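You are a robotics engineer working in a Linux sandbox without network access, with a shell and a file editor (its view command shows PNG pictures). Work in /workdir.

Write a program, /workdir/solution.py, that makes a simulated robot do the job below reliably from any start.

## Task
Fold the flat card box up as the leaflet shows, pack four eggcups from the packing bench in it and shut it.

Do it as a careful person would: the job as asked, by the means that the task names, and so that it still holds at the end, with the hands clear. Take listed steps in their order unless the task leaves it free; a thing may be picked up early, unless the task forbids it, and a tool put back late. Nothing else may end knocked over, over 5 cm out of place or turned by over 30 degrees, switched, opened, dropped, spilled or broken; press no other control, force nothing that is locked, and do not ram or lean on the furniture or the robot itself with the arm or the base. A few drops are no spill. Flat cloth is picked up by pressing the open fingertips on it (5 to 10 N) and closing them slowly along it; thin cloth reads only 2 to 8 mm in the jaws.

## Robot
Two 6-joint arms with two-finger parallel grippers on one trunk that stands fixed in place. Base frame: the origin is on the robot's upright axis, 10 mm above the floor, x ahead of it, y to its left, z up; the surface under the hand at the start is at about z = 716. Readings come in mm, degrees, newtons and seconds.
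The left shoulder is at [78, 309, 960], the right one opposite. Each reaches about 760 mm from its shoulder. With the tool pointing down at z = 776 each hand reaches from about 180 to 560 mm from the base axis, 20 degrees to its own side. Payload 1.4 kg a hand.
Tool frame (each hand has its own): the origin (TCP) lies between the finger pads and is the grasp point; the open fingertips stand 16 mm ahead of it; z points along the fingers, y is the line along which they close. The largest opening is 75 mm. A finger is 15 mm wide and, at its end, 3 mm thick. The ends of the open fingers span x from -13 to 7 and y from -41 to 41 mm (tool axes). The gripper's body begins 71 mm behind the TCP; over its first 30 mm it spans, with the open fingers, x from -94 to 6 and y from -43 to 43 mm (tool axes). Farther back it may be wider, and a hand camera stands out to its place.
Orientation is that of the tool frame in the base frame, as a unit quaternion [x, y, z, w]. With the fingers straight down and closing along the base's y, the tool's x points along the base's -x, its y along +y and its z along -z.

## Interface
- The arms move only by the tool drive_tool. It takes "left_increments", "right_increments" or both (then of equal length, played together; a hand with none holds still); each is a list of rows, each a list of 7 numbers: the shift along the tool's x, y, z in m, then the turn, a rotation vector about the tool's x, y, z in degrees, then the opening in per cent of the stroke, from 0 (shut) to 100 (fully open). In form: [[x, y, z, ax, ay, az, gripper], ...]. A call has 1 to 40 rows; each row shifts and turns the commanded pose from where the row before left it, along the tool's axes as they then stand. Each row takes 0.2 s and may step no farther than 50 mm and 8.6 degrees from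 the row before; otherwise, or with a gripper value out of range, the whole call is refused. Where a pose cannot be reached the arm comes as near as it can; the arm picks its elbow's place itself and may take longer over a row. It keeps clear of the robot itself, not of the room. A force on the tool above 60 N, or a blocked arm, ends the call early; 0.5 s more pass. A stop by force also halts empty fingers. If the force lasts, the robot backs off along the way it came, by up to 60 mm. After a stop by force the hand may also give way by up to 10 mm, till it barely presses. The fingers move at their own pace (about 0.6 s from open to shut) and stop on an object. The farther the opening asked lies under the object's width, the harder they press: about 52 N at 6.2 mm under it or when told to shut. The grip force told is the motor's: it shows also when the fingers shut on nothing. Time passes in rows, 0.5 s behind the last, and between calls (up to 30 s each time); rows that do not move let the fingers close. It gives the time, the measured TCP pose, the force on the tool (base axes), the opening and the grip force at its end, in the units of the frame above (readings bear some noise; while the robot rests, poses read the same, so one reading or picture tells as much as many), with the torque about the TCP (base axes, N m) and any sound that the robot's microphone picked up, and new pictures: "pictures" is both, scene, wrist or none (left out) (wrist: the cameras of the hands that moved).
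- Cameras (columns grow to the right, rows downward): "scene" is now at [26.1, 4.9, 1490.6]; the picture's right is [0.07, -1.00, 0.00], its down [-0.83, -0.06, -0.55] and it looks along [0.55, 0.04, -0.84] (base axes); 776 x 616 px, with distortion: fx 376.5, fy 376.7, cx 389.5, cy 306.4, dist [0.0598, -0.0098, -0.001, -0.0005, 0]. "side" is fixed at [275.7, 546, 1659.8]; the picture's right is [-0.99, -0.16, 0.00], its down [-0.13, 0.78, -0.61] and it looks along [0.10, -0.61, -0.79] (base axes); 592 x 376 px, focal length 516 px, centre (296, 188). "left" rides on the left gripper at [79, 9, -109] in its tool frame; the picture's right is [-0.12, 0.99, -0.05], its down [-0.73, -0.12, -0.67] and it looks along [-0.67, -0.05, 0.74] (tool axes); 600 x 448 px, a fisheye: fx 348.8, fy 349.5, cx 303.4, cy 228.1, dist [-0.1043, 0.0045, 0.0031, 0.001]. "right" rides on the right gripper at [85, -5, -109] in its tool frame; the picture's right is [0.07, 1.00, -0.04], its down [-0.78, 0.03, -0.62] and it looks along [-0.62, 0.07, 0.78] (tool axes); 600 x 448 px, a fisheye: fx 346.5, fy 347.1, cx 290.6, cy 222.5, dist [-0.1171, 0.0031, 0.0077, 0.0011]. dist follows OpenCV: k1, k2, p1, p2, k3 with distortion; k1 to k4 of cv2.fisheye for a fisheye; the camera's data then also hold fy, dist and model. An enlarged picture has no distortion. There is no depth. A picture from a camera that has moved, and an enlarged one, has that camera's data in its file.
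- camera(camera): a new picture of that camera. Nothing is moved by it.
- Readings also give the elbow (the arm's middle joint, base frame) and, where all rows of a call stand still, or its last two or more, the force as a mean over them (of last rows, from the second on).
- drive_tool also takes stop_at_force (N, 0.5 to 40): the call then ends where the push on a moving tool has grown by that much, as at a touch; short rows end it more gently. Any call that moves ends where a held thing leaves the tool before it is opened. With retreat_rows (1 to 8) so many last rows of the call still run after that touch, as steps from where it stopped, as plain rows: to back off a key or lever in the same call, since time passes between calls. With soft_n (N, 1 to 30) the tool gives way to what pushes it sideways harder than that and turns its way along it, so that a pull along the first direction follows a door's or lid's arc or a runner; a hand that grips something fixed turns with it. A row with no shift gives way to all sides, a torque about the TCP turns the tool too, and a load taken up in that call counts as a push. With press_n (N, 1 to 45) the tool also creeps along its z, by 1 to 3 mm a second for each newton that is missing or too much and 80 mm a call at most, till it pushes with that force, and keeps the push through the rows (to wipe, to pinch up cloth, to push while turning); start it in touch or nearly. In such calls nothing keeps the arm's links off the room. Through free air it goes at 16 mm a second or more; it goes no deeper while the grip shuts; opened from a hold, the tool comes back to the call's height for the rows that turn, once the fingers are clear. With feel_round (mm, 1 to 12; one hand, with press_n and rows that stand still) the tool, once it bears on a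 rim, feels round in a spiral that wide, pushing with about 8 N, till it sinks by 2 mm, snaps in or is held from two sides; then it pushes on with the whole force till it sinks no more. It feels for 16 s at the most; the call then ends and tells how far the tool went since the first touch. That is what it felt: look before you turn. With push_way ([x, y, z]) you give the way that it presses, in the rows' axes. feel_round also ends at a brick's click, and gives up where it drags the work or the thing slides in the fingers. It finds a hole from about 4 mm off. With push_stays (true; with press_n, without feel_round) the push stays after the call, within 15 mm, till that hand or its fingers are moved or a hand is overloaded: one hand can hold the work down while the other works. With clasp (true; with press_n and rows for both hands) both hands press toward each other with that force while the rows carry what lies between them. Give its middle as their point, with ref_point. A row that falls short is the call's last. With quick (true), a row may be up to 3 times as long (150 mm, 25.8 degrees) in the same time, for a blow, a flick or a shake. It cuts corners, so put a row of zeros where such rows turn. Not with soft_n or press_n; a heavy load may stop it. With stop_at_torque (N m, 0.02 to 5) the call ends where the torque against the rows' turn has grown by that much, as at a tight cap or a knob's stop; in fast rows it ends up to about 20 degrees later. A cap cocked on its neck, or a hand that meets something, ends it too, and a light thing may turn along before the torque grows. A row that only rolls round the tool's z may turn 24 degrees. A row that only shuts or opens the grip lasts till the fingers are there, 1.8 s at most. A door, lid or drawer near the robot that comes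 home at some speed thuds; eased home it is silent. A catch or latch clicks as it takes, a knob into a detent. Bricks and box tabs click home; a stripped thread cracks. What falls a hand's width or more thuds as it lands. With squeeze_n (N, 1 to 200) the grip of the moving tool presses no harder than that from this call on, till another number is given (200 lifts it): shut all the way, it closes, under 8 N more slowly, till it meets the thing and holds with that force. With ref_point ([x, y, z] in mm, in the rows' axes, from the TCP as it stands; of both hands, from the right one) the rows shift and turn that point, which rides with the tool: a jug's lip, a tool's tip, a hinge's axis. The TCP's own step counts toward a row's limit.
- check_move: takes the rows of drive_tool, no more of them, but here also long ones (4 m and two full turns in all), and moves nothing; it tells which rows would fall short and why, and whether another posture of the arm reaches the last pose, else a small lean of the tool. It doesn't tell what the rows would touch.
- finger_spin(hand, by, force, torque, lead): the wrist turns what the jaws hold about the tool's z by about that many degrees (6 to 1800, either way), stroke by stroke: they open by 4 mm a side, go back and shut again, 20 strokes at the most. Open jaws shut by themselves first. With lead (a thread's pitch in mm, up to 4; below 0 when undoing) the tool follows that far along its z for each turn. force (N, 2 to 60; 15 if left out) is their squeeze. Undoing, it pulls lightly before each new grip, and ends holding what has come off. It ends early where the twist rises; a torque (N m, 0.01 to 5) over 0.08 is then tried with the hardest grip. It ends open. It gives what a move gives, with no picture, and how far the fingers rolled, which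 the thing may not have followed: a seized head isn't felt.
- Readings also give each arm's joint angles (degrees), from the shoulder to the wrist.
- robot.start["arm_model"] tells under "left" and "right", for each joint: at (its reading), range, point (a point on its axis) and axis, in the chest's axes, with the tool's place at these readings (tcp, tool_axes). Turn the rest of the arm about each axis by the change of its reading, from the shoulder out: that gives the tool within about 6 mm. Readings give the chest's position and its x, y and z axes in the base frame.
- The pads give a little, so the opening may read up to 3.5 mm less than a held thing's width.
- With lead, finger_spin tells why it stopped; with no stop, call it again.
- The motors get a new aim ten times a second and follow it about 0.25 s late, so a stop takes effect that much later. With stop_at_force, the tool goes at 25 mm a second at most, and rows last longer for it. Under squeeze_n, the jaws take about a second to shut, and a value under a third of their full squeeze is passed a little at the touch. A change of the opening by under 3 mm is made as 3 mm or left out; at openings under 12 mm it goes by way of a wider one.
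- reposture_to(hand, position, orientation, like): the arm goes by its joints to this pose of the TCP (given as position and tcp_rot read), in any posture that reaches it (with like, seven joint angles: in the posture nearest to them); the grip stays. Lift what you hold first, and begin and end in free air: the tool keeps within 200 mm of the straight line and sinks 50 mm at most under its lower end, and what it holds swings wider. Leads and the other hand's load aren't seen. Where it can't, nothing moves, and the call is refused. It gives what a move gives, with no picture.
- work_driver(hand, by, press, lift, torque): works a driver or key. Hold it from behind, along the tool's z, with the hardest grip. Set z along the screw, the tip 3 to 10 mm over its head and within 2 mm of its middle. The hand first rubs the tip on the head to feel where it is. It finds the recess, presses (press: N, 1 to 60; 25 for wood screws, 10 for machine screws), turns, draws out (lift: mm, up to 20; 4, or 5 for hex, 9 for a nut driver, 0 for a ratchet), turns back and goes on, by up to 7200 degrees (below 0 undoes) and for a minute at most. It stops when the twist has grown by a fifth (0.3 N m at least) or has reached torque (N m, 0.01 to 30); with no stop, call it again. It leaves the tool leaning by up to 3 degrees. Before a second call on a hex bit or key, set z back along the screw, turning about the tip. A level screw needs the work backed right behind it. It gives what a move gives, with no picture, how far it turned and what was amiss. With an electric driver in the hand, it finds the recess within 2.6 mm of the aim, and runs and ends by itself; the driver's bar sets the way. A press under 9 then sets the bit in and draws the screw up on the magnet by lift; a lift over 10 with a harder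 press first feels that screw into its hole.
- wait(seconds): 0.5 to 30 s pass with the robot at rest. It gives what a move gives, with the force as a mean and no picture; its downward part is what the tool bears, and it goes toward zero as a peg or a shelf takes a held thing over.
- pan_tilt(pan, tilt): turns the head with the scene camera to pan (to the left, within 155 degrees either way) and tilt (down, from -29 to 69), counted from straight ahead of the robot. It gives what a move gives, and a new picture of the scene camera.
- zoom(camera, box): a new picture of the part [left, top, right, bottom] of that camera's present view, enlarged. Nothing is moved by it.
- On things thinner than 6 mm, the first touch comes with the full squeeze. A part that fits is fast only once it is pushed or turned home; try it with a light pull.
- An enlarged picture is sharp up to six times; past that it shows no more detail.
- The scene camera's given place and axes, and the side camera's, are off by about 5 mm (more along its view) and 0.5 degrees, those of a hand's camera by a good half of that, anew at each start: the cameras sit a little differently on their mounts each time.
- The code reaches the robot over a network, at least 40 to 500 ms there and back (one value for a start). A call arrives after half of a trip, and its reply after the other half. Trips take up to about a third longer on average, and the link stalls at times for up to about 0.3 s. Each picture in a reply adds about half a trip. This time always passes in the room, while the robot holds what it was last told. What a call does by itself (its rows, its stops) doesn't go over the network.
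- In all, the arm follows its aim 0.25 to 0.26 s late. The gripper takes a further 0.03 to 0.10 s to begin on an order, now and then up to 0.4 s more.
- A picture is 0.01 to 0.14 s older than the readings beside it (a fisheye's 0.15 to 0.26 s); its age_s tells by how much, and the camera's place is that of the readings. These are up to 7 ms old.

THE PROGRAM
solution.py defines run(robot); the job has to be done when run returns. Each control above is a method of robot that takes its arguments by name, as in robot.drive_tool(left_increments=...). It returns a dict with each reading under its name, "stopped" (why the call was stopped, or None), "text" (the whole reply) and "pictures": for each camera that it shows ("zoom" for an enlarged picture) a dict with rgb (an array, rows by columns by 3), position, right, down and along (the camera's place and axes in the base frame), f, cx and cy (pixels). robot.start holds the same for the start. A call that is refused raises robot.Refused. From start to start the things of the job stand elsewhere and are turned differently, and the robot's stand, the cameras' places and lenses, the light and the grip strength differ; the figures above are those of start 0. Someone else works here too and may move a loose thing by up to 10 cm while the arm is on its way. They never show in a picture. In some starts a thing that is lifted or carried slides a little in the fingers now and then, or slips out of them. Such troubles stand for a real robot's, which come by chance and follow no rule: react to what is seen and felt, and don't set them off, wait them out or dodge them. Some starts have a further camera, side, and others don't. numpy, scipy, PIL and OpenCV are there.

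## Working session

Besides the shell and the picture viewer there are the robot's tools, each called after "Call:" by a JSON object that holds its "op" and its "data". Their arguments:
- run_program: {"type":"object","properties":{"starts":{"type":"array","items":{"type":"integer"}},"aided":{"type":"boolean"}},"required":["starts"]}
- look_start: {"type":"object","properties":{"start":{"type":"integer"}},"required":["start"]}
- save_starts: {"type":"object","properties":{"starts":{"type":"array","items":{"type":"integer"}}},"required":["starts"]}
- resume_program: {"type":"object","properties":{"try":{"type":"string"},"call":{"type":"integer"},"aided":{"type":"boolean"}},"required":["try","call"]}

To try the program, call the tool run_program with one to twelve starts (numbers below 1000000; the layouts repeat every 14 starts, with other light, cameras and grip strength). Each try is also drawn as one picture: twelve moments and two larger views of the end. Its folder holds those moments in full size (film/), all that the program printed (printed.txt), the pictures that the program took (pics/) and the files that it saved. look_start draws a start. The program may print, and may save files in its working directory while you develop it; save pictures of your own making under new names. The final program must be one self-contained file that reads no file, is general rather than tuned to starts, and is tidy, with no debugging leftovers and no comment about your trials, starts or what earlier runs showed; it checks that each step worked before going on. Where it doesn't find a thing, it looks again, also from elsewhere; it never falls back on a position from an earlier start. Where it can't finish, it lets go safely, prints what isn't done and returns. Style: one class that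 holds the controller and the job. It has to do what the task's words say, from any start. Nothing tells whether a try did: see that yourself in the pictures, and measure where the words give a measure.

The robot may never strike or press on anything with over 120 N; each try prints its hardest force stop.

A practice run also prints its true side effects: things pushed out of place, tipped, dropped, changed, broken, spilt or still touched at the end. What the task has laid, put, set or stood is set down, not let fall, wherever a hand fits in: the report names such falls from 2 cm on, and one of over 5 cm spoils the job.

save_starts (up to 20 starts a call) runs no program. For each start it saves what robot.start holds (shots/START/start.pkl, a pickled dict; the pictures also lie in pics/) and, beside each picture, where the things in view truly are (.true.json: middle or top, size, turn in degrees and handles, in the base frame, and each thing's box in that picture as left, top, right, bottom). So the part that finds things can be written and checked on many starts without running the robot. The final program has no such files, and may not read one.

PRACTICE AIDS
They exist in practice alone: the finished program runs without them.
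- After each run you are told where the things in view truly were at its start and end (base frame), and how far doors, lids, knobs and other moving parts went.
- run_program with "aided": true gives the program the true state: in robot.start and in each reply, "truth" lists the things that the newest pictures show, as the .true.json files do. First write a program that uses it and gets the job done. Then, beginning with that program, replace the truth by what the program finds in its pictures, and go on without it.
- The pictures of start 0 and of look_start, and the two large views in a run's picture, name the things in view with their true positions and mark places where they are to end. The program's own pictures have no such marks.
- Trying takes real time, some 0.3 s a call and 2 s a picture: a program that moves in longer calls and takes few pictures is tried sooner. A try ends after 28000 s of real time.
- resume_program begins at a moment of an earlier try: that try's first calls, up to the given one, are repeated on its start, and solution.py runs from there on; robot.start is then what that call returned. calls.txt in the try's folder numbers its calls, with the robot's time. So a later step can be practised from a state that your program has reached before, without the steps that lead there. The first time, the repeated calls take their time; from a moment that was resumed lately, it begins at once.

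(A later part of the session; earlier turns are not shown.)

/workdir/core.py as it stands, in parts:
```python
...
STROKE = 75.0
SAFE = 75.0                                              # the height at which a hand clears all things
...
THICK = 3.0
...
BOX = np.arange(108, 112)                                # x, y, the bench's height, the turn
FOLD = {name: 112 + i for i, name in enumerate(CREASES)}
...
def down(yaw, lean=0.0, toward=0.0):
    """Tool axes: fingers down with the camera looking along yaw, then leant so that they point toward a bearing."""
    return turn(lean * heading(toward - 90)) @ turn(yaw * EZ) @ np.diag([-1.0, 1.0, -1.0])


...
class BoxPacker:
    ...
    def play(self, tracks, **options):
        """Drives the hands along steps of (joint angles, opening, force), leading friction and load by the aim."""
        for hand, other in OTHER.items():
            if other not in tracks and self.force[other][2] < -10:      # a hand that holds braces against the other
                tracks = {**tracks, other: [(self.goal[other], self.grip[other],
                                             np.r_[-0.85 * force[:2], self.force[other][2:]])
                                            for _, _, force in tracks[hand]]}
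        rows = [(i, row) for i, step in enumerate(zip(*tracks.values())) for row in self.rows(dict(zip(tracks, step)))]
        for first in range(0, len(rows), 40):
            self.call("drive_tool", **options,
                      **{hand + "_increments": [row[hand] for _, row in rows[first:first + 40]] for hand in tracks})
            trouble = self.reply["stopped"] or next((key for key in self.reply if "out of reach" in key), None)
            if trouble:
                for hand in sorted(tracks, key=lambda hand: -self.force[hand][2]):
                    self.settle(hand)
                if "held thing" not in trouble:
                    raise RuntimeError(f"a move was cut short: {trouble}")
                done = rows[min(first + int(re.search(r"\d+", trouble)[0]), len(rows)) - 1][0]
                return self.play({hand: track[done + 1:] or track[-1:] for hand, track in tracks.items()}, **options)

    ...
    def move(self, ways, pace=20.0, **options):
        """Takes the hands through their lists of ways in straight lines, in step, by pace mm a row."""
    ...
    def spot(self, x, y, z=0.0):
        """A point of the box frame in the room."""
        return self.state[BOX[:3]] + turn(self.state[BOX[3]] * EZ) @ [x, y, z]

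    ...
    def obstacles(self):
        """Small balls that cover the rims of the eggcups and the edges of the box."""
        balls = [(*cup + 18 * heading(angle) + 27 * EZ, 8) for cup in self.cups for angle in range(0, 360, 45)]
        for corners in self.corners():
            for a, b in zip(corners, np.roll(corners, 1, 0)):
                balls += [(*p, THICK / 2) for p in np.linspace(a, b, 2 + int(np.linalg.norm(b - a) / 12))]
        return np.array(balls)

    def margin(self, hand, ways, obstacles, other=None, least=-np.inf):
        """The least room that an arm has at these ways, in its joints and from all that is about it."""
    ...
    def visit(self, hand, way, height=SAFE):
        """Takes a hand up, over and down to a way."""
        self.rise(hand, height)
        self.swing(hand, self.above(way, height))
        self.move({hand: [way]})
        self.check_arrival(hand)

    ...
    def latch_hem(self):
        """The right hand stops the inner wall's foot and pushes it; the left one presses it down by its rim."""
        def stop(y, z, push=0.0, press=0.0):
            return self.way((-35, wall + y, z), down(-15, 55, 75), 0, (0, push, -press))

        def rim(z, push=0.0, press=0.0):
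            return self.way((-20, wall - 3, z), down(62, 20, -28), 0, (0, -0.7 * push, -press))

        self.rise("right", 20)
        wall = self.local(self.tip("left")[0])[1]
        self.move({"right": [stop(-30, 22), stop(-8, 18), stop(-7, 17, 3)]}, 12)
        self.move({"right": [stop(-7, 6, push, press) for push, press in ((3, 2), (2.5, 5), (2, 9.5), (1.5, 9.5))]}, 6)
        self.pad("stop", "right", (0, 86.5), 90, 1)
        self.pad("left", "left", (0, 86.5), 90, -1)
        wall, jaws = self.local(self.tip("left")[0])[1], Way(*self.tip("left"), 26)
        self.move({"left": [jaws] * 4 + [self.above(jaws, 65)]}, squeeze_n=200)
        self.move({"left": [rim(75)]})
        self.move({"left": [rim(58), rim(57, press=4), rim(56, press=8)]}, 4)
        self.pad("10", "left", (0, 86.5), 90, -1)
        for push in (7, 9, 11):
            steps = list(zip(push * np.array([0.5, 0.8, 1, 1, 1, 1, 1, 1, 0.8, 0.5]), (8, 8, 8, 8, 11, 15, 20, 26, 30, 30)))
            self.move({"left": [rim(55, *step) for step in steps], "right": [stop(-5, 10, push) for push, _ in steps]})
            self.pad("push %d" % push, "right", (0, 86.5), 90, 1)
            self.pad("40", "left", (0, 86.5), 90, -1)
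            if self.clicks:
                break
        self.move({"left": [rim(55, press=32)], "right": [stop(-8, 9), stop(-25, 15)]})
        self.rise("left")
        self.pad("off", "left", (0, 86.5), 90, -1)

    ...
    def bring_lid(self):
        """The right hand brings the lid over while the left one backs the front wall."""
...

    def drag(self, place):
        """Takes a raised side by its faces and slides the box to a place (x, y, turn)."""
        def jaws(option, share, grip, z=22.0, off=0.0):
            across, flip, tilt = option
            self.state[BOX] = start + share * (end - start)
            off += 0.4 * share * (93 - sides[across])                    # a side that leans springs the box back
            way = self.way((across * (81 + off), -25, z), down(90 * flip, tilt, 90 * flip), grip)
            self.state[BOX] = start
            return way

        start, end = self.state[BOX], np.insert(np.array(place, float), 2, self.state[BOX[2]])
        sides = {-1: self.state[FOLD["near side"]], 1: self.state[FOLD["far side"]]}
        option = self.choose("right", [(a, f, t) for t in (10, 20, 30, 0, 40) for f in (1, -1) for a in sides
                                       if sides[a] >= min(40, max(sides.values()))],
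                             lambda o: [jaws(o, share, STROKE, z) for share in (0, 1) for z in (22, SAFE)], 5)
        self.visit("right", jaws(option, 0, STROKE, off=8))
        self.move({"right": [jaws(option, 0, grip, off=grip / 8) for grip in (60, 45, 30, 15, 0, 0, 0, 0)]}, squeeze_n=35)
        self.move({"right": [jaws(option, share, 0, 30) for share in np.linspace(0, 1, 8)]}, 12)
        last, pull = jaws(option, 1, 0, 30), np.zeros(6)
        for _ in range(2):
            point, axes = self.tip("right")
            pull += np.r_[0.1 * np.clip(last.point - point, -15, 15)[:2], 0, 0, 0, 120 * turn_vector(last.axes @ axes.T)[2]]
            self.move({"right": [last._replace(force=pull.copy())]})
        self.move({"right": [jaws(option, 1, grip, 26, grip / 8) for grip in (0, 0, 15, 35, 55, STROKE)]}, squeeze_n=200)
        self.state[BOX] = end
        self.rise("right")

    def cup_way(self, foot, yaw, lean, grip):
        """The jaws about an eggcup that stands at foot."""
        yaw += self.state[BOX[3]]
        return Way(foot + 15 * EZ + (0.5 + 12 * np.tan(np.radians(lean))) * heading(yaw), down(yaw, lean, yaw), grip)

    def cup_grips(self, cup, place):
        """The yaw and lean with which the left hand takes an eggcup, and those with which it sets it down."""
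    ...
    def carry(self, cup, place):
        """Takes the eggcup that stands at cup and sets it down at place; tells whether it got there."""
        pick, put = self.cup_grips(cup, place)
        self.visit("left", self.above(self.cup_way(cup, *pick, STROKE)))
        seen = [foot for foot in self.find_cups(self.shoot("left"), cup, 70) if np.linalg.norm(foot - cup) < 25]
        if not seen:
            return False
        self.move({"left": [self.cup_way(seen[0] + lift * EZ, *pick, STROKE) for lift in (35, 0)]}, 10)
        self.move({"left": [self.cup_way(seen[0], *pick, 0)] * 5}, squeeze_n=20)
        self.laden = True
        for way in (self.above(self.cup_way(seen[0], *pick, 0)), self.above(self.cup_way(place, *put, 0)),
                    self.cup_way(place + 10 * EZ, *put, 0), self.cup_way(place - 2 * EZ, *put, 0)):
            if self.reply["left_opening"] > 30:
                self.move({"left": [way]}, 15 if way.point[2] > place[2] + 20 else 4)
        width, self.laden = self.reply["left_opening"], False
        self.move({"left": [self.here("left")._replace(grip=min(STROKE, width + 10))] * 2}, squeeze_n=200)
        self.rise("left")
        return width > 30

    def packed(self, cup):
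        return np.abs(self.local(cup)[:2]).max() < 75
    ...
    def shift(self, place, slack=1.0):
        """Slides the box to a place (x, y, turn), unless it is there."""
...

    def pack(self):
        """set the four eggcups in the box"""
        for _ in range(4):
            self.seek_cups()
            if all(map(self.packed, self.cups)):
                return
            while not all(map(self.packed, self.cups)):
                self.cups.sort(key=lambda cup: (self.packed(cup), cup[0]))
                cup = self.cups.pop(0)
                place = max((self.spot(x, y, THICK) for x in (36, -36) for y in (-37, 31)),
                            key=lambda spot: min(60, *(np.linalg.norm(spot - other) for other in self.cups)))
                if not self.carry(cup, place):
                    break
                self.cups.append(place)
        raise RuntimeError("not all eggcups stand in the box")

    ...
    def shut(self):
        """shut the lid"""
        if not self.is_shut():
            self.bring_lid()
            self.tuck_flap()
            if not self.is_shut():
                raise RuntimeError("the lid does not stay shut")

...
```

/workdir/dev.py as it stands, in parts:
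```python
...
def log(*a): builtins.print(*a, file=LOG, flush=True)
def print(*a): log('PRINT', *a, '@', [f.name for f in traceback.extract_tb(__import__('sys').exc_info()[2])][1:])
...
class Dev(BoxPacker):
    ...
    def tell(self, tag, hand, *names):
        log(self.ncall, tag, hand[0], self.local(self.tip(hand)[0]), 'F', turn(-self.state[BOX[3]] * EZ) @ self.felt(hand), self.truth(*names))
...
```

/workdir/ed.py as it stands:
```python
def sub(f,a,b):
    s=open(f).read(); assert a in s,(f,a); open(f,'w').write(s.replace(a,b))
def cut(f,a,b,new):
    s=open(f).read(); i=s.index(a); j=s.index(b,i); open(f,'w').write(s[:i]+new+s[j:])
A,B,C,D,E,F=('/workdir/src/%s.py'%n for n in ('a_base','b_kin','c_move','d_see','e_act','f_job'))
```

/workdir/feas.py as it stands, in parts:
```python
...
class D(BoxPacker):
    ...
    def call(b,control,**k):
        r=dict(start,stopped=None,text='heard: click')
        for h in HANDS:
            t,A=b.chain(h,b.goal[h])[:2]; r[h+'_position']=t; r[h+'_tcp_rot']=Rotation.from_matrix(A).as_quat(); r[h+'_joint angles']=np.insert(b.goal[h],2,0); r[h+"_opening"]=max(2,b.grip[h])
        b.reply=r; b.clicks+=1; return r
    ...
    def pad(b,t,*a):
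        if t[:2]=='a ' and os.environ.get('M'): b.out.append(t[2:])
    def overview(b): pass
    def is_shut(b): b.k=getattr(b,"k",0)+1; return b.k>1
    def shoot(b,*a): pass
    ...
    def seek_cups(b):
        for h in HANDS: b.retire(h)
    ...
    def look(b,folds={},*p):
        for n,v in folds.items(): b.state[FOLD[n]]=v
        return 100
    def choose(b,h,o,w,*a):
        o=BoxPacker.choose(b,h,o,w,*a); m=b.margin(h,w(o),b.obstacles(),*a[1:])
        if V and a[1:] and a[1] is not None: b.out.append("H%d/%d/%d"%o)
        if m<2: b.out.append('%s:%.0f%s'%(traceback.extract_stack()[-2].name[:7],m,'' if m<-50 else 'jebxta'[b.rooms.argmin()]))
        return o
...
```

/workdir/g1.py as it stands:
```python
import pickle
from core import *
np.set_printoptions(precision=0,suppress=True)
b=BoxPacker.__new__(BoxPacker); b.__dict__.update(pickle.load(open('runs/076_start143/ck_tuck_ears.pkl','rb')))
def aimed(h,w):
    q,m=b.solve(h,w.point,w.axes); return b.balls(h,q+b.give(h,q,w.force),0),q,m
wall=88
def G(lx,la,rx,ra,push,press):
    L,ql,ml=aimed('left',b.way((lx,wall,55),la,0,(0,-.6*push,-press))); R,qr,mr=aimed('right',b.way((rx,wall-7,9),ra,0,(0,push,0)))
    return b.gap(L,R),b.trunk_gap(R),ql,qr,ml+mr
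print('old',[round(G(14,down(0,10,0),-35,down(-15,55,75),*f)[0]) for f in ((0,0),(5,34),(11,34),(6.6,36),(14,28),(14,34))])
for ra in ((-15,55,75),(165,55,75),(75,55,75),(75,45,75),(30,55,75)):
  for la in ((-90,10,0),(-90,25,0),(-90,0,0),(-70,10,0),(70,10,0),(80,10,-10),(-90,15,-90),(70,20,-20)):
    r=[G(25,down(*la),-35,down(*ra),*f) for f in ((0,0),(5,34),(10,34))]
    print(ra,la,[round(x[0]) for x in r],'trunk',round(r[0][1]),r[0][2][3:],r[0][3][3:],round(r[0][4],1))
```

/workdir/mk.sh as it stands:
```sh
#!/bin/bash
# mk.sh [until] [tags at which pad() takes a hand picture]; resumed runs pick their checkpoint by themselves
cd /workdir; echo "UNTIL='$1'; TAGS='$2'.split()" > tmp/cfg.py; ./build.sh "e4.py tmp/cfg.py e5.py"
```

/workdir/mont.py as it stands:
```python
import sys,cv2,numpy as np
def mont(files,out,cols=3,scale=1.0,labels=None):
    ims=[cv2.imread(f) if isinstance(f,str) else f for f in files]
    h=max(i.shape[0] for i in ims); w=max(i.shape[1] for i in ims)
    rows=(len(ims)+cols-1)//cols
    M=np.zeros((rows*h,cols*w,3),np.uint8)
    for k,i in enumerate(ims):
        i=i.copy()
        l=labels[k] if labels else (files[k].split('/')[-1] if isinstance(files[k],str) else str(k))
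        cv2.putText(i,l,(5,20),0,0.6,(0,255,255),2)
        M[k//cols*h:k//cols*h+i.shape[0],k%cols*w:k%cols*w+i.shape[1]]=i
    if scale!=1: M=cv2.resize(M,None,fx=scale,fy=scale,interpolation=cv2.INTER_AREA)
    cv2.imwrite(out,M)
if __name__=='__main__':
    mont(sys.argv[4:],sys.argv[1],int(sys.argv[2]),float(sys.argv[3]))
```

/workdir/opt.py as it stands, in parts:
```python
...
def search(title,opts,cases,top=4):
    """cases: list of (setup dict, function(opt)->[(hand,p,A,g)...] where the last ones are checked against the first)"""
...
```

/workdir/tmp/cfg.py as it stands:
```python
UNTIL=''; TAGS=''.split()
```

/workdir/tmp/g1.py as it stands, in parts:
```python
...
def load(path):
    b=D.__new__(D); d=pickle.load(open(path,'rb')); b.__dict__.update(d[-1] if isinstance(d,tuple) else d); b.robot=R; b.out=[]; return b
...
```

```bash
cd /workdir && f() { sed 's/flap=[^ ]* //; s/[FN]BE=[^ ]* //g; s/[FN]W=[^ ]*//g' | tr -s ' ' | cut -c1-170; }; sed -n '/ s 0 /,$p' runs/090_start157/log.txt | f; sed -n '/checkpoint fold_front/,$p' runs/090_start164/log.txt | grep -v "torque\|bent\| off " | sed 's/ [FN]FE=[^ ]*//g' | f
```

```text
 . 426 s 0 u 29.7 v -15 z 74.3 Fu -2.2 Fv -0.9 Fz -1.0 g 47.1 0 T[394 -12 720 0 t0] front=51.2 rim=1.4 inner=49.8 FS=86.8 FFE=84.7 NS=85.6 NFE=84.4 
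 . 427 s 4 u -25.4 v -13 z 49.1 Fu -0.8 Fv -1.0 Fz -6.0 g 29.2 1 T[394 -12 720 0 t0] front=90.5 rim=11.0 inner=105.0 FS=86.0 FFE=90.1 NS=84.9 NFE=90.5 
 . 429 shut u -10.5 v -15 z 31.3 Fu -0.0 Fv -0.3 Fz -7.2 g 11.8 27 T[394 -12 720 0 t0] front=90.5 rim=44.1 inner=124.4 FS=87.0 FFE=89.9 NS=87.0 NFE=89.9 
 . 431 shut u -6.7 v -11 z 10.8 Fu 0.3 Fv 0.0 Fz -3.9 g 8.5 31 T[394 -12 720 0 t0] front=90.6 rim=57.5 inner=121.8 FS=87.7 FFE=90.0 NS=87.7 NFE=90.0 
 !! gap 10 trunk 67
 !! gap 12 trunk 67
 . 434 stop u -6.1 v 40 z 5.9 Fu -2.5 Fv 0.4 Fz -7.1 g 0.0 33 T[393 -11 720 -1 t0] front=90.5 rim=59.1 inner=120.3 FS=87.9 FFE=90.0 NS=87.9 NFE=90.0 
 . 434 left u -6.1 v -11 z 10.7 Fu 0.1 Fv -0.1 Fz -4.3 g 8.5 32 T[393 -11 720 -1 t0] front=90.5 rim=59.1 inner=120.3 FS=87.9 FFE=90.0 NS=87.9 NFE=90.0 
 !! gap 14 trunk 67
 . 437 10 u -3.0 v 19 z 57.3 Fu -0.8 Fv -0.2 Fz -8.8 g 0.0 36 T[393 -11 720 -1 t0] front=90.5 rim=59.1 inner=119.6 FS=87.9 FFE=90.0 NS=87.9 NFE=90.0 
 . 438 push 7 u -6.5 v 40 z 5.7 Fu 1.7 Fv -0.1 Fz 1.4 g 0.0 34 T[393 -11 720 -1 t0] front=90.5 rim=71.4 inner=108.7 FS=88.4 FFE=89.9 NS=88.4 NFE=89.9 
 . 438 40 u -3.9 v 22 z 50.9 Fu -0.5 Fv 1.6 Fz -27.3 g 0.0 36 T[393 -11 720 -1 t0] front=90.5 rim=71.4 inner=108.7 FS=88.4 FFE=89.9 NS=88.4 NFE=89.9 
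 . 439 push 9 u 6.2 v 41 z 21.3 Fu -0.6 Fv -0.5 Fz 1.4 g 0.0 33 T[394 37 728 -7 t4] front=86.3 rim=49.3 inner=95.7 back=-3.4 FS=88.8 FFE=89.3 NS=88.8 NFE=89.2 
 . 439 40 u 13.4 v 59 z 20.5 Fu 4.6 Fv 4.3 Fz -8.9 g 0.0 35 T[394 37 728 -7 t4] front=86.3 rim=49.3 inner=95.7 back=-3.4 FS=88.8 FFE=89.3 NS=88.8 NFE=89.2 
 . 440 push 11 u 15.5 v 40 z 35.6 Fu -2.1 Fv -0.2 Fz 0.6 g 0.0 33 T[362 29 738 -23 t9] front=25.4 rim=34.4 inner=70.0 back=-2.2 FS=81.2 FFE=84.0 NS=76.1 NFE=58.6 
 . 440 40 u 28.4 v 85 z 9.1 Fu 3.2 Fv 2.8 Fz -7.9 g 0.0 36 T[362 29 738 -23 t9] front=25.4 rim=34.4 inner=70.0 back=-2.2 FS=81.2 FFE=84.0 NS=76.1 NFE=58.6 
 . 442 off u -4.0 v 21 z 87.8 Fu 0.1 Fv 0.2 Fz 1.1 g 0.0 36 T[360 29 720 -31 t0] front=36.9 rim=29.3 inner=57.8 FS=61.3 FFE=83.9 NS=73.9 NFE=66.3 
PRINT While trying to raise the front wall and roll the inner wall into its slots: the tabs have not clicked into their slots @ ['fold_front']
446 LOOK s0/327 [391.7 -7. -0.6] err [ 29.7 -35. 30.4] LOST
447 LOOK s0/212 [391.7 -7. -0.6] err [ 29.7 -35. 30.4] back=1() LOST
PRINT While trying to raise the front wall and roll the inner wall into its slots: the box is not to be seen @ ['fold_front', 'look', 'seek_box']
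451 LOOK s0/328 [370. 32. -32.5] err [ 8. 4. -1.5] LOST
452 LOOK s0/211 [370. 32. -32.5] err [ 8. 4. -1.5] back=1() LOST
PRINT While trying to raise the front wall and roll the inner wall into its slots: the box is not to be seen @ ['fold_front', 'look', 'seek_box']
GAVE UP fold_front
== checkpoint fold_front call 446 t 1089.0 T[402 -5 729 -1 t0] front=89.5 rim=84.0 inner=95.1 FS=89.0 NS=89.0 
451 LOOK s228/302 [394.7 -3.2 -1.4] err [-7.3 1.8 -0.4] 
455 LOOK s200/237 [394.8 -2.9 -1.5] err [-6.8 1.3 0.1] inner=89(95) 
 ch swing_back 30
 . 458 held u 216.7 v -0 z 73.4 Fu -0.1 Fv -0.1 Fz 0.9 g 2.4 32 T[401 -3 729 -1 t0] front=89.5 rim=84.0 inner=95.1 lid=9.0 FS=89.0 NS=89.0 
 . 459 up u 0.3 v -4 z 234.4 Fu -0.2 Fv 0.6 Fz 0.5 g 2.4 31 T[400 -2 729 0 t0] front=89.5 rim=84.0 inner=95.1 back=79.3 lid=9.0? FS=89.0 NS=89.0 
 . 461 rest u 225.5 v 0 z 15.8 Fu 0.1 Fv 2.4 Fz -4.0 g 2.4 32 T[399 -1 729 -1 t0] front=89.5 rim=84.0 inner=95.1 back=79.4? lid=-2.3 FS=89.0 NS=89.0 
465 LOOK s201/240 [392.2 0.5 -0.9] err [-6.4 1.1 0.2] inner=89(95) back=1(4) 
== checkpoint fold_back call 465 t 1147.6 T[399 -1 729 -1 t0] front=89.5 rim=84.0 inner=95.1 back=4.2 lid=-2.3? FS=88.9 NS=89.0 
469 LOOK s242/303 [392.3 -0.4 -1. ] err [-6.7 0.6 0. ] 
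473 LOOK s108/182 [394.5 1.7 -2. ] err [-3.8 1.8 -0.8] inner=89(95) 
485 LOOK s119/182 r68/82 [394.4 1.7 -2. ] err [-3.9 1.6 -0.5] inner=89(95) 
489 LOOK s240/314 [391.6 0.2 -1. ] err [-6.4 0.2 0. ] 
493 LOOK s130/212 [394.6 4.7 -2.5] err [-2.7 2.6 -1. ] back=-0(7) 
505 LOOK s142/232 r116/229 [394.4 4.9 -2.5] err [-2.9 2.8 -1.1] inner=89(95) back=-0(7) 
509 LOOK s247/339 [390.9 4.2 -1.5] err [-6.1 0.2 0.5] 
513 LOOK s135/221 [391.7 8. -2.8] err [-5. 1.1 -0.4] back=-1(9) 
524 LOOK s134/238 r42/98 [392.9 7.2 -3.2] err [-3.8 0.4 -0.8] back=-1(9) 
== checkpoint fold_lid call 524 t 1303.4 T[397 7 742 -3 t9] front=89.5? rim=84.0? inner=95.2 back=8.9 FS=88.9 NS=89.2 
527 LOOK s235/359 [390.7 8. -2.6] err [-6.3 -0. 0.4] back=9() 
== checkpoint lift_lid call 527 t 1313.4 T[397 8 729 -3 t0] front=89.5? rim=84.0? inner=95.2? back=10.0? FS=88.9? NS=89.2? 
539 carry [591. 217.] [425. -30.7] True
550 carry [597. 292.] [428.1 37.3] True
561 carry [614. 143.] [353.1 -27.3] True
572 carry [650. 348.] [356.2 40.6] True
585 carry [388. -90.] [425. -30.7] True
== checkpoint pack call 587 t 1438.1 T[343 -104 729 53 t0] front=89.5? rim=83.9? inner=95.2? back=8.3? lid=-2.2? FS=91.1? NS=89.2? 
 lid [ 8.7 1. 61.9] 0 359 [ 8.7 1. 61.9]
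 lid (33, 4, 60) 0 373 [33. 4. 60.]
 lid (45, 22, 60) 0 408 [45. 22. 60.]
 lid (50, 45, 60) 0 353 [50. 45. 60.]
 lid [ 8.7 1. 61.9] 204 309 [ 7.8 -0.5 61.4]
 lid (33, 4, 60) 134 329 [32.1 3.3 60.4]
 lid (45, 22, 60) 144 356 [41.8 20.7 60.8]
 lid (50, 45, 60) 0 437 [50. 45. 60.]
 >> 592 left hand out of reach, approached as far as the arm can: row 35 (row 35: the arm would meet the robot's body; short by 7.0 mm and 1.0 degrees)
PRINT While trying to shut the lid: a move was cut short: left hand out of reach, approached as far as the arm can @ ['shut', 'bring_lid', 'visit', 'swing', 'play', 'play
 lid [ 7.8 -0.5 61.4] 209 309 [ 8. -1.1 59.8]
 lid (33, 4, 60) 132 329 [32. 2.9 59.5]
 lid (45, 22, 60) 0 355 [45. 22. 60.]
 lid (50, 45, 60) 0 394 [50. 45. 60.]
 !! gap 193 trunk -14
 >> 597 left hand out of reach, approached as far as the arm can: row 2 (row 2: the arm would meet the robot's body; short by 15.0 mm and 0.0 degrees)
PRINT While trying to shut the lid: a move was cut short: left hand out of reach, approached as far as the arm can @ ['shut', 'bring_lid', 'visit', 'move', 'play', 'play'
 !! gap 191 trunk 10
 lid [ 8. -1.1 59.8] 206 309 [ 8.6 -2.3 58.3]
 lid (33, 4, 60) 133 329 [32. 2.9 59.1]
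 lid (45, 22, 60) 0 354 [45. 22. 60.]
 lid (50, 45, 60) 0 393 [50. 45. 60.]
 !! gap 193 trunk -14
 >> 603 left hand out of reach, approached as far as the arm can: row 2 (row 2: the arm would meet the robot's body; short by 15.0 mm and 0.0 degrees)
PRINT While trying to shut the lid: a move was cut short: left hand out of reach, approached as far as the arm can @ ['shut', 'bring_lid', 'visit', 'move', 'play', 'play'
 !! gap 191 trunk 10
GAVE UP shut
```

View /workdir/runs/090_start164/film.png

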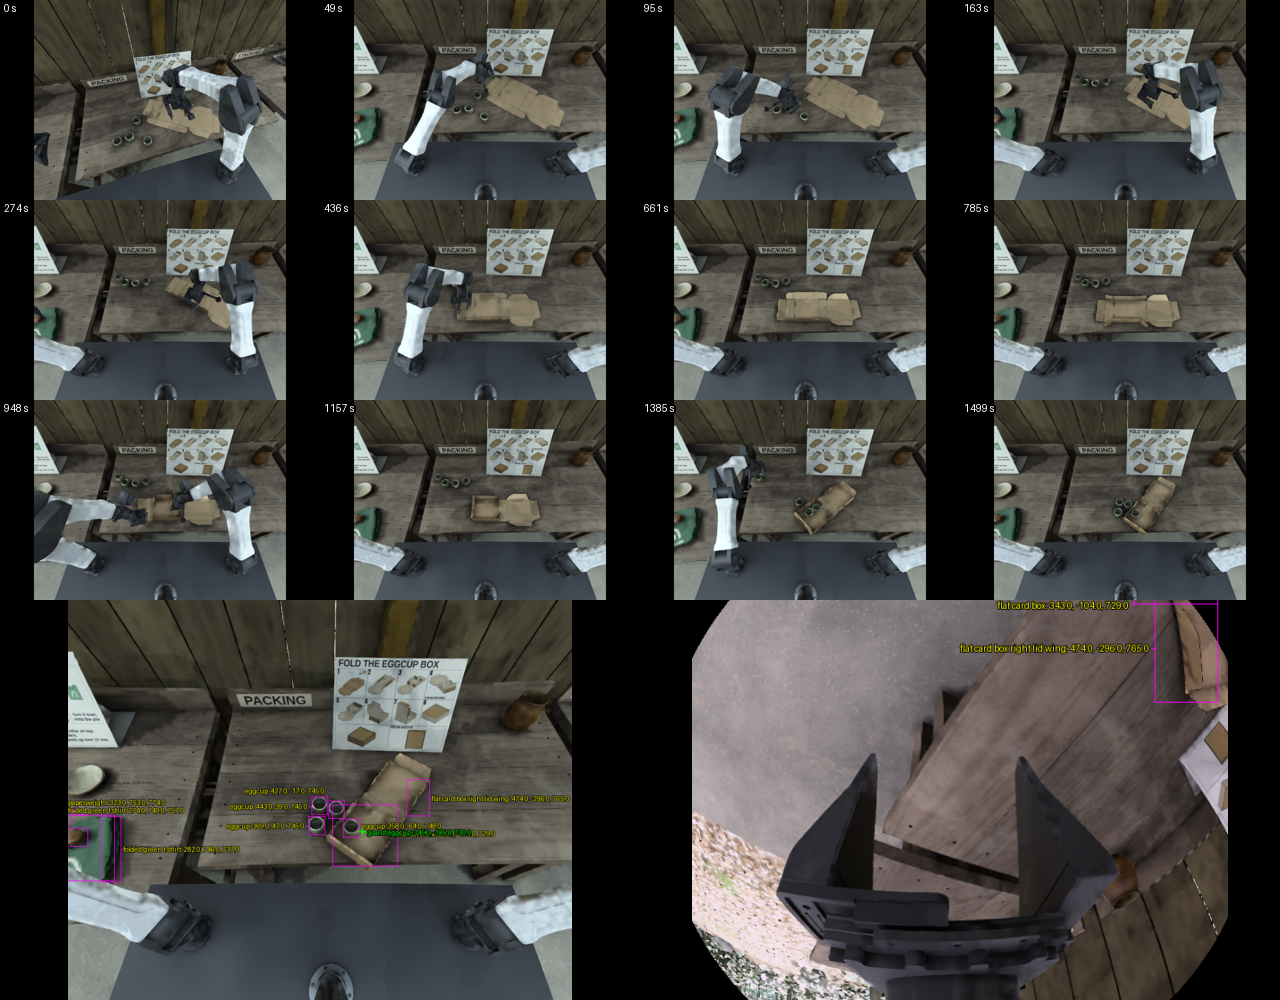

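```bash
cd /workdir && sed -n '527,552p' runs/090_start164/calls.txt | tr '\n' ';' | sed 's/drive_tool/d/g'; ls runs/090_start164 | grep -E "p5[2-5].*jpg" | tr '\n' ' '; cat > tmp/g5.py <<'EOF'
import sys; sys.path.insert(0,'/workdir/tmp')
from g1 import *
for d in sorted(glob.glob('/workdir/runs/090_*')+glob.glob('/workdir/runs/086_*')):
    if not os.path.exists(d+'/ck_lift_lid.pkl'): continue
    b=load(d+'/ck_lift_lid.pkl'); out=[]
    def carry(cup,place):
        pick,put=b.cup_grips(cup,place); w=b.cup_way(place,*put,60); m=b.margin('left',[w],b.obstacles())
        out.append('%s>%s:%.0f%s'%(pick,put[0],m,'jebxta'[b.rooms.argmin()])); return True
    b.carry=carry; b.pack(); print(d[-3:],*out)
EOF
./py tmp/g5.py
```

```text
527 1313.4 s zoom;528 1315.0 s pan_tilt;529 1319.9 s d;530 1320.7 s d;531 1320.7 s camera;532 1322.7 s d;533 1325.5 s d;534 1327.1 s d;535 1331.9 s d;536 1333.2 s d;537 1334.6 s d;538 1335.8 s d;539 1337.3 s d;540 1340.5 s d;541 1341.3 s d;542 1341.3 s camera;543 1343.3 s d;544 1346.5 s d;545 1348.1 s d;546 1352.9 s d;547 1354.2 s d;548 1355.6 s d;549 1356.8 s d;550 1358.3 s d;551 1360.8 s d;552 1361.5 s d;p522_right.jpg p524_scene.jpg p527_scene.jpg p528_scene.jpg p531_left.jpg p542_left.jpg p553_left.jpg 147 (-15, 30)>0:12x (0, 20)>0:11x (-15, 20)>0:12x (0, 38)>0:6x
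148 (-15, 20)>0:11x (-15, 20)>0:12x (0, 20)>0:11x (-30, 30)>0:10x
149 (15, 10)>0:8x (15, 10)>0:7x (15, 10)>0:14x (0, 10)>0:8x
152 (-15, 20)>0:11x (0, 20)>0:11x (-15, 30)>0:8x (-15, 30)>0:9x
154 (-15, 20)>0:10x (-15, 20)>0:11x (-30, 30)>0:8x (0, 20)>0:11x
151 (30, 10)>0:8x (15, 10)>0:12x (15, 10)>0:14x (15, 10)>0:13x
155 (0, 20)>0:10x (-15, 20)>0:12x (-15, 30)>0:9x (0, 30)>0:10x
156 (-15, 20)>0:10x (-15, 20)>0:13x (0, 20)>0:10x (-30, 30)>0:10x
158 (15, 10)>0:8x (15, 10)>0:13x (-15, 20)>0:11x (0, 20)>0:12x
159 (15, 10)>15:11x (15, 10)>0:12x (15, 10)>0:14x (0, 10)>0:12x
160 (-15, 30)>0:11x (-15, 20)>0:12x (0, 20)>0:11x (-15, 38)>0:6x
164 (-15, 20)>0:11x (0, 20)>0:11x (-15, 30)>0:8x (0, 30)>0:8x
```

```bash
cd /workdir && cd runs/090_start164 && /workdir/py mont.py /workdir/tmp/a.png 2 1 $PWD/p528_scene.jpg $PWD/p531_left.jpg $PWD/p542_left.jpg $PWD/film/10_1385s.png; grep -E "^[0-9]+ (cal|LOOK)|mount" log.txt | head -22 | cut -c1-200 | grep -v LOOK
```

```text
   mount right [ 1.7  0.4  0.2 -0.   0.   0.1]
24 cal r181/186 r79/83 r145/147 r182/197 r178/190 r160/172 [ 512.6 -193.7  730.3  -32.8] T[518 -193 729 -33 t0] lid=0.0
31 cal l110/115 l202/218 l233/236 [ 511.2 -190.1  728.9  -32.7] T[518 -193 729 -33 t0] lid=0.0?
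   mount right [ 0.9 -0.1  0.3 -0.1  0.3  0.2]
162 cal r142/186 r123/144 r128/148 r141/142 r96/96 r116/121 r107/131 r115/120 r144/178 r168/176 [397.5  -6.3 729.3   0.2] T[404 -7 729 0 t0] lid=0.0
   mount left [ 1.4 -0.8 -2.9 -0.3  0.4  0.2]
189 cal l183/208 l222/244 l114/149 l92/173 l134/135 l160/205 l145/159 l146/164 l140/165 l194/215 [395.7  -5.8 734.2   0.4] T[404 -7 729 0 t0] lid=0.0?
```

View /workdir/tmp/a.png

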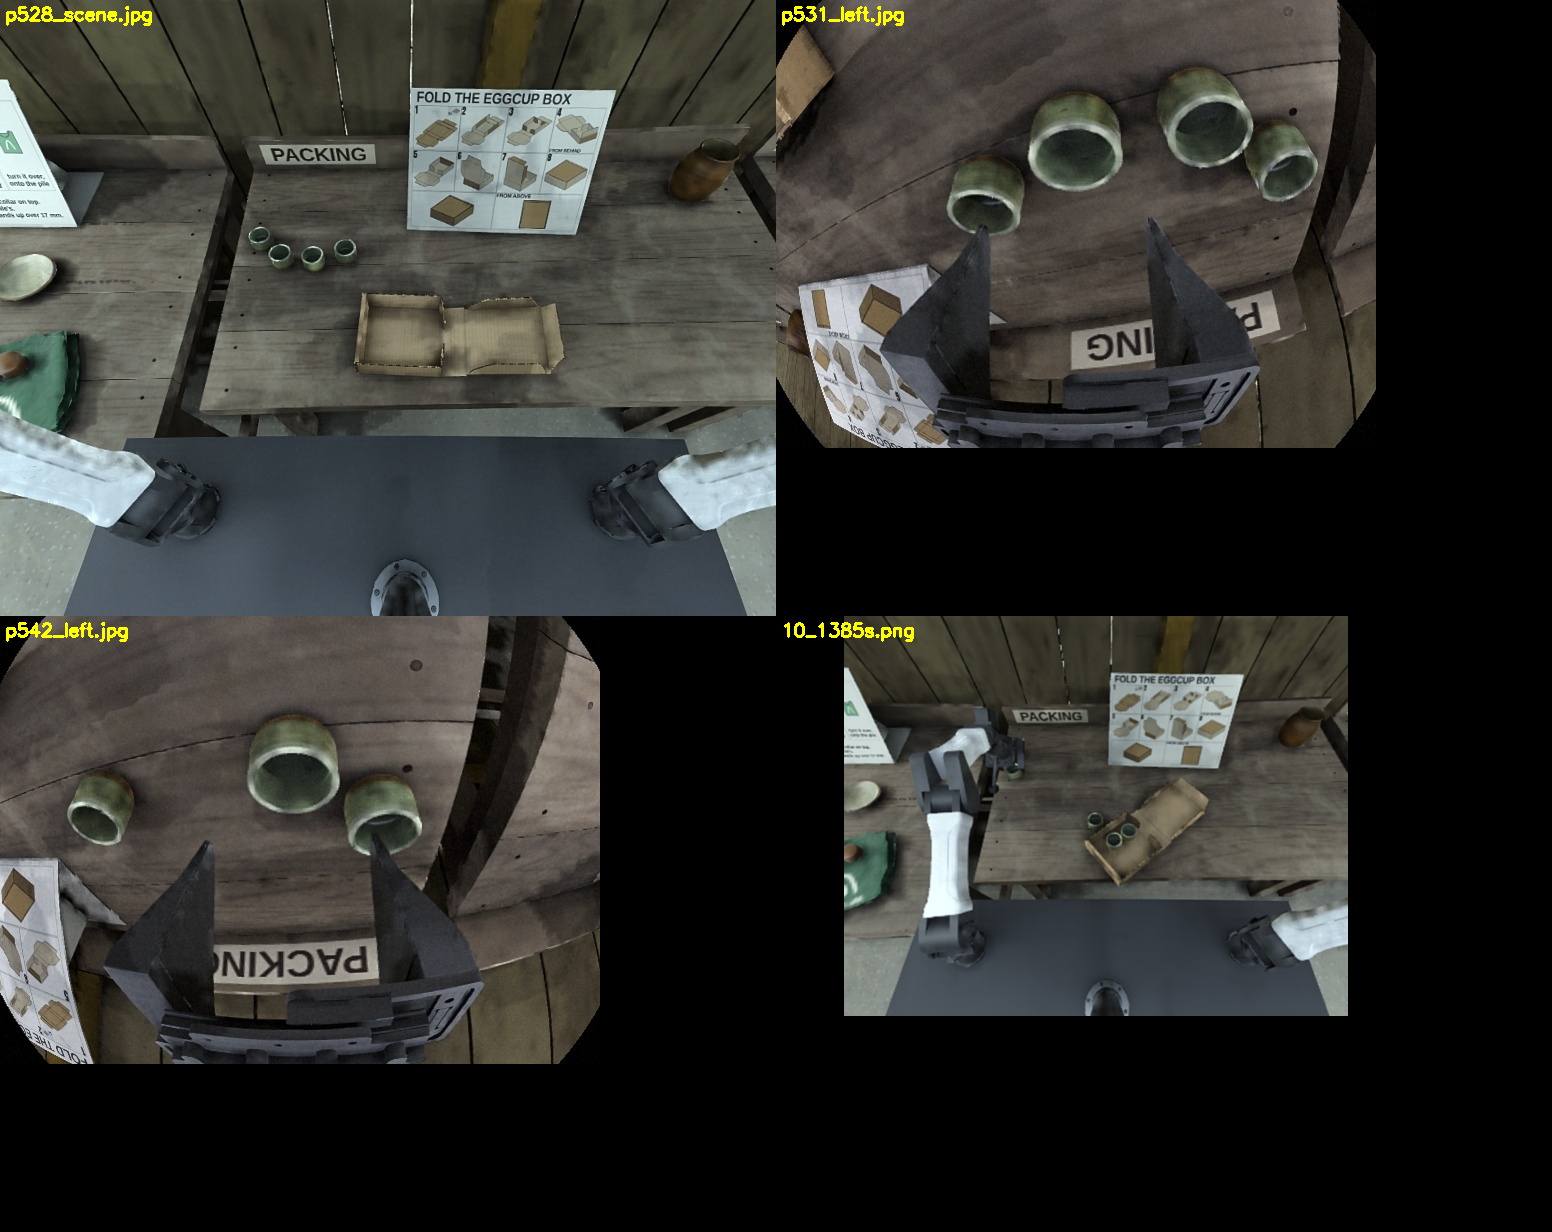

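```bash
cd /workdir && cat > la.py <<'EOF'
import sys,glob,re
for a in sys.argv[1:]:
  for d in sorted(glob.glob('runs/%s_*'%a)):
    o=[]
    for l in open(d+'/log.txt'):
        m=re.search(r'\. \d+ (10|push \d+|40|p\d+) u (\S+) v (\S+) z (\S+) Fu (\S+) Fv \S+ Fz (\S+).*rim=([\d.]+)\?? inner=([\d.]+)',l)
        if m:
            u,v,z,fu,fz,r,i=map(float,m.groups()[1:])
            o.append('R(u%.0f z%.0f F%.1f/%.1f)'%(u,z,fu,fz) if 'push' in m[1] else 'L(u%.0f z%.0f F%.0f) %.0f/%.1f |'%(u,z,-fz,r,r+i-180))
        if 'click,' in l: o.append('CLICK')
        if 'PRINT' in l and o: break
    if o: print(d[5:8],d[-3:],*o)
EOF
./py la.py 082 086 090
```

```text
082 147 L(u-9 z58 F16) 69/-1.5 | R(u-8 z7 F0.9/0.7) L(u-8 z54 F35) 69/-1.5 | R(u-8 z9 F3.0/1.0) L(u-7 z54 F34) 69/-1.4 | R(u-8 z9 F4.3/1.5) L(u-7 z53 F34) 69/-1.4 |
082 148 L(u-5 z56 F18) 65/-1.9 | R(u-7 z7 F0.7/1.0) L(u-7 z50 F31) 69/-1.7 | R(u-7 z10 F2.7/0.8) L(u-7 z50 F33) 69/-1.6 | R(u-7 z10 F4.1/1.0) L(u-7 z50 F33) 69/-1.5 |
082 149 L(u-3 z57 F17) 69/-2.1 | R(u-6 z11 F1.1/0.4) L(u-4 z54 F35) 69/-2.1 | R(u-6 z11 F2.7/0.8) L(u-4 z53 F35) 69/-2.0 | R(u1 z16 F1.9/1.7) L(u-4 z53 F35) 69/-1.9 |
082 152 L(u-4 z57 F18) 71/-0.8 | CLICK R(u-7 z9 F0.3/0.7) L(u-6 z51 F35) 89/0.6 |
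082 153 L(u-6 z57 F16) 73/-1.0 | CLICK R(u-7 z10 F1.1/0.7) L(u-8 z51 F33) 89/0.5 |
086 147 L(u-4 z58 F10) 58/-1.4 | R(u-6 z7 F3.3/-0.4) L(u-4 z53 F31) 72/0.1 | CLICK R(u-6 z8 F4.0/0.4) L(u-4 z52 F30) 80/0.4 |
086 148 L(u-6 z58 F9) 58/-2.5 | R(u-6 z9 F1.7/0.6) L(u-10 z51 F28) 73/0.2 | CLICK R(u-5 z9 F2.8/1.2) L(u-10 z51 F28) 80/0.4 |
086 149 L(u-4 z58 F9) 56/-3.8 | CLICK R(u-5 z7 F0.2/1.5) L(u-4 z51 F29) 83/0.5 |
086 150 L(u-8 z58 F12) 16/-72.2 | R(u-2 z18 F-1.2/1.3) L(u-19 z50 F24) 16/-70.6 | R(u-2 z19 F0.3/1.3) L(u-16 z50 F28) 16/-69.6 | R(u-0 z21 F0.1/1.8) L(u-15 z49 F27) 15/-68.8 |
086 152 L(u-2 z58 F10) 59/-0.9 | R(u-9 z5 F4.3/0.0) L(u-2 z53 F29) 74/0.2 | CLICK R(u-9 z5 F4.7/0.6) L(u-2 z52 F31) 82/0.4 |
086 154 L(u-4 z57 F9) 59/-0.9 | R(u-6 z6 F2.0/1.5) L(u-8 z50 F27) 68/-0.1 | R(u-6 z6 F3.0/1.7) L(u-8 z50 F26) 74/0.3 | CLICK R(u-6 z6 F4.1/1.7) L(u-8 z49 F27) 80/0.4 |
090 151 L(u-5 z57 F8) 60/-0.9 | CLICK R(u-1 z14 F1.0/1.1) L(u-9 z50 F26) 86/0.5 |
090 155 L(u-4 z58 F7) 58/-2.0 | CLICK R(u-7 z9 F3.8/-0.3) L(u-2 z51 F27) 85/0.5 |
090 156 L(u-2 z56 F7) 62/-1.2 | CLICK R(u-5 z6 F2.5/1.0) L(u-5 z49 F26) 80/0.4 |
090 157 L(u-3 z57 F9) 59/-1.3 | R(u-6 z6 F1.7/1.4) L(u-4 z51 F27) 71/0.1 | R(u6 z21 F-0.6/1.4) L(u13 z20 F9) 49/-35.0 | R(u16 z36 F-2.1/0.6) L(u28 z9 F8) 34/-75.6 |
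090 158 L(u-4 z59 F15) 58/-3.7 | CLICK R(u-6 z13 F1.1/1.4) L(u-4 z52 F33) 88/0.5 |
090 159 L(u-8 z57 F6) 58/-3.0 | CLICK R(u-8 z11 F1.6/0.3) L(u-11 z50 F24) 82/0.5 |
090 160 L(u-4 z58 F9) 58/-1.6 | CLICK R(u-7 z6 F4.1/0.3) L(u-6 z51 F26) 82/0.4 |
090 164 L(u-5 z57 F8) 57/-4.1 | CLICK R(u-4 z8 F-0.3/1.8) L(u-10 z47 F21) 83/0.5 |
```

```bash
cd /workdir; grep -h "carry.*False" runs/0[789]*/log.txt | head; grep -h carry runs/0[789]*/log.txt | wc -l; cat > tmp/ed1.py <<'EOF'
from ed import *
cut(E,'''        for push in (7, 9, 11):''','''        self.move({"left": [rim(55, press=32)]''','''        for push in (7, 0, 0, 0, 8, 0, 0, 0):
            if push:
                steps = list(zip(push * np.array([0.5, 0.8, 1, 1, 1, 1, 1, 1, 0.8, 0.5]), (10, 11, 11, 11, 12, 15, 20, 26, 30, 32)))
                self.move({"left": [rim(55, *step) for step in steps], "right": [stop(-5, 10, push) for push, _ in steps]})
            else:
                self.call("wait", seconds=3)                             # tight tabs creep home
            self.pad("push %d" % push, "right", (0, 86.5), 90, 1)
            self.pad("40", "left", (0, 86.5), 90, -1)
            if self.clicks:
                break
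''')
cut(E,'    def drag','        self.move({"right": [jaws(option, share, 0, 30)','''    def drag(self, place):
        """Takes a raised side by its faces and slides the box to a place (x, y, turn)."""
        def jaws(option, share, wide, z=22.0):
            across, flip, tilt = option
            self.state[BOX] = start + share * (end - start)
            lean = 0.4 * share * (93 - sides[across])                    # a side that leans springs the box back
            x, y, grip = (83, -3, 24) if self.clicks else (81 + 8 * wide + lean, -25, STROKE)
            way = self.way((across * x, y, z), down(90 * flip, tilt, 90 * flip), wide * grip)
            self.state[BOX] = start
            return way

        start, end = self.state[BOX], np.insert(np.array(place, float), 2, self.state[BOX[2]])
        sides = {-1: self.state[FOLD["near side"]], 1: self.state[FOLD["far side"]]}
        option = self.choose("right", [(a, f, t) for t in (10, 20, 30, 0, 40) for f in (1, -1) for a in sides
                                       if sides[a] >= min(40, max(sides.values()))],
                             lambda o: [jaws(o, share, 1, z) for share in (0, 1) for z in (22, SAFE)], 5)
        self.visit("right", jaws(option, 0, 1))
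        self.move({"right": [jaws(option, 0, wide) for wide in (0.8, 0.6, 0.4, 0.2, 0, 0, 0, 0)]}, squeeze_n=35)
''')
sub(E,'[jaws(option, 1, grip, 26, grip / 8) for grip in (0, 0, 15, 35, 55, STROKE)]','[jaws(option, 1, wide, 26) for wide in (0, 0, 0.2, 0.5, 0.75, 1)]')
cut(F,'    def pack','    def is_shut','''    def pack(self):
        """set the four eggcups in the box"""
        for _ in range(9):
            self.seek_cups()
            self.look()
            self.cups.sort(key=lambda cup: (self.packed(cup), cup[0]))
            if self.packed(self.cups[0]):
                return
            cup = self.cups.pop(0)
            self.carry(cup, max((self.spot(x, y, THICK) for x in (36, -36) for y in (-37, 31)),
                                key=lambda spot: min(60, *(np.linalg.norm(spot - other) for other in self.cups))))
        raise RuntimeError("not all eggcups stand in the box")

''')
sub(F,'''            self.bring_lid()
''','''            self.shift(self.home, 2.5)
            self.bring_lid()
''')
sub(E,'''                self.move({"left": [way]}, 15 if way.point[2] > place[2] + 20 else 4)
''','''                self.move({"left": [way]}, 15 if way.point[2] > place[2] + 20 else 4)
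                if "carry" in self.tags: self.shoot("left"); self.tell("carry", "left", "back")  # DEV
''')
EOF
./py tmp/ed1.py; ./mk.sh "" carry; ./py feas.py 398,-5,0; E=358 ./py feas.py 398,-5,0
```

```text
54 carry [509.  84.] [598. 174.] False
575 carry [594.  86.] [429.2 -40.2] False
44 carry [519.  30.] [598. 300.] False
610 carry [409. 359.] [440.5  27.2] False
55 carry [452. 100.] [322. 360.] False
193
398.0 -5.0 0.0 prise:AIM24 prise:AIM24 prise:-1t prise:AIM12 prise:AIM12 view:AIM26 view:AIM25 hold:1x
398.0 -5.0 0.0 view:AIM26 view:AIM25
```

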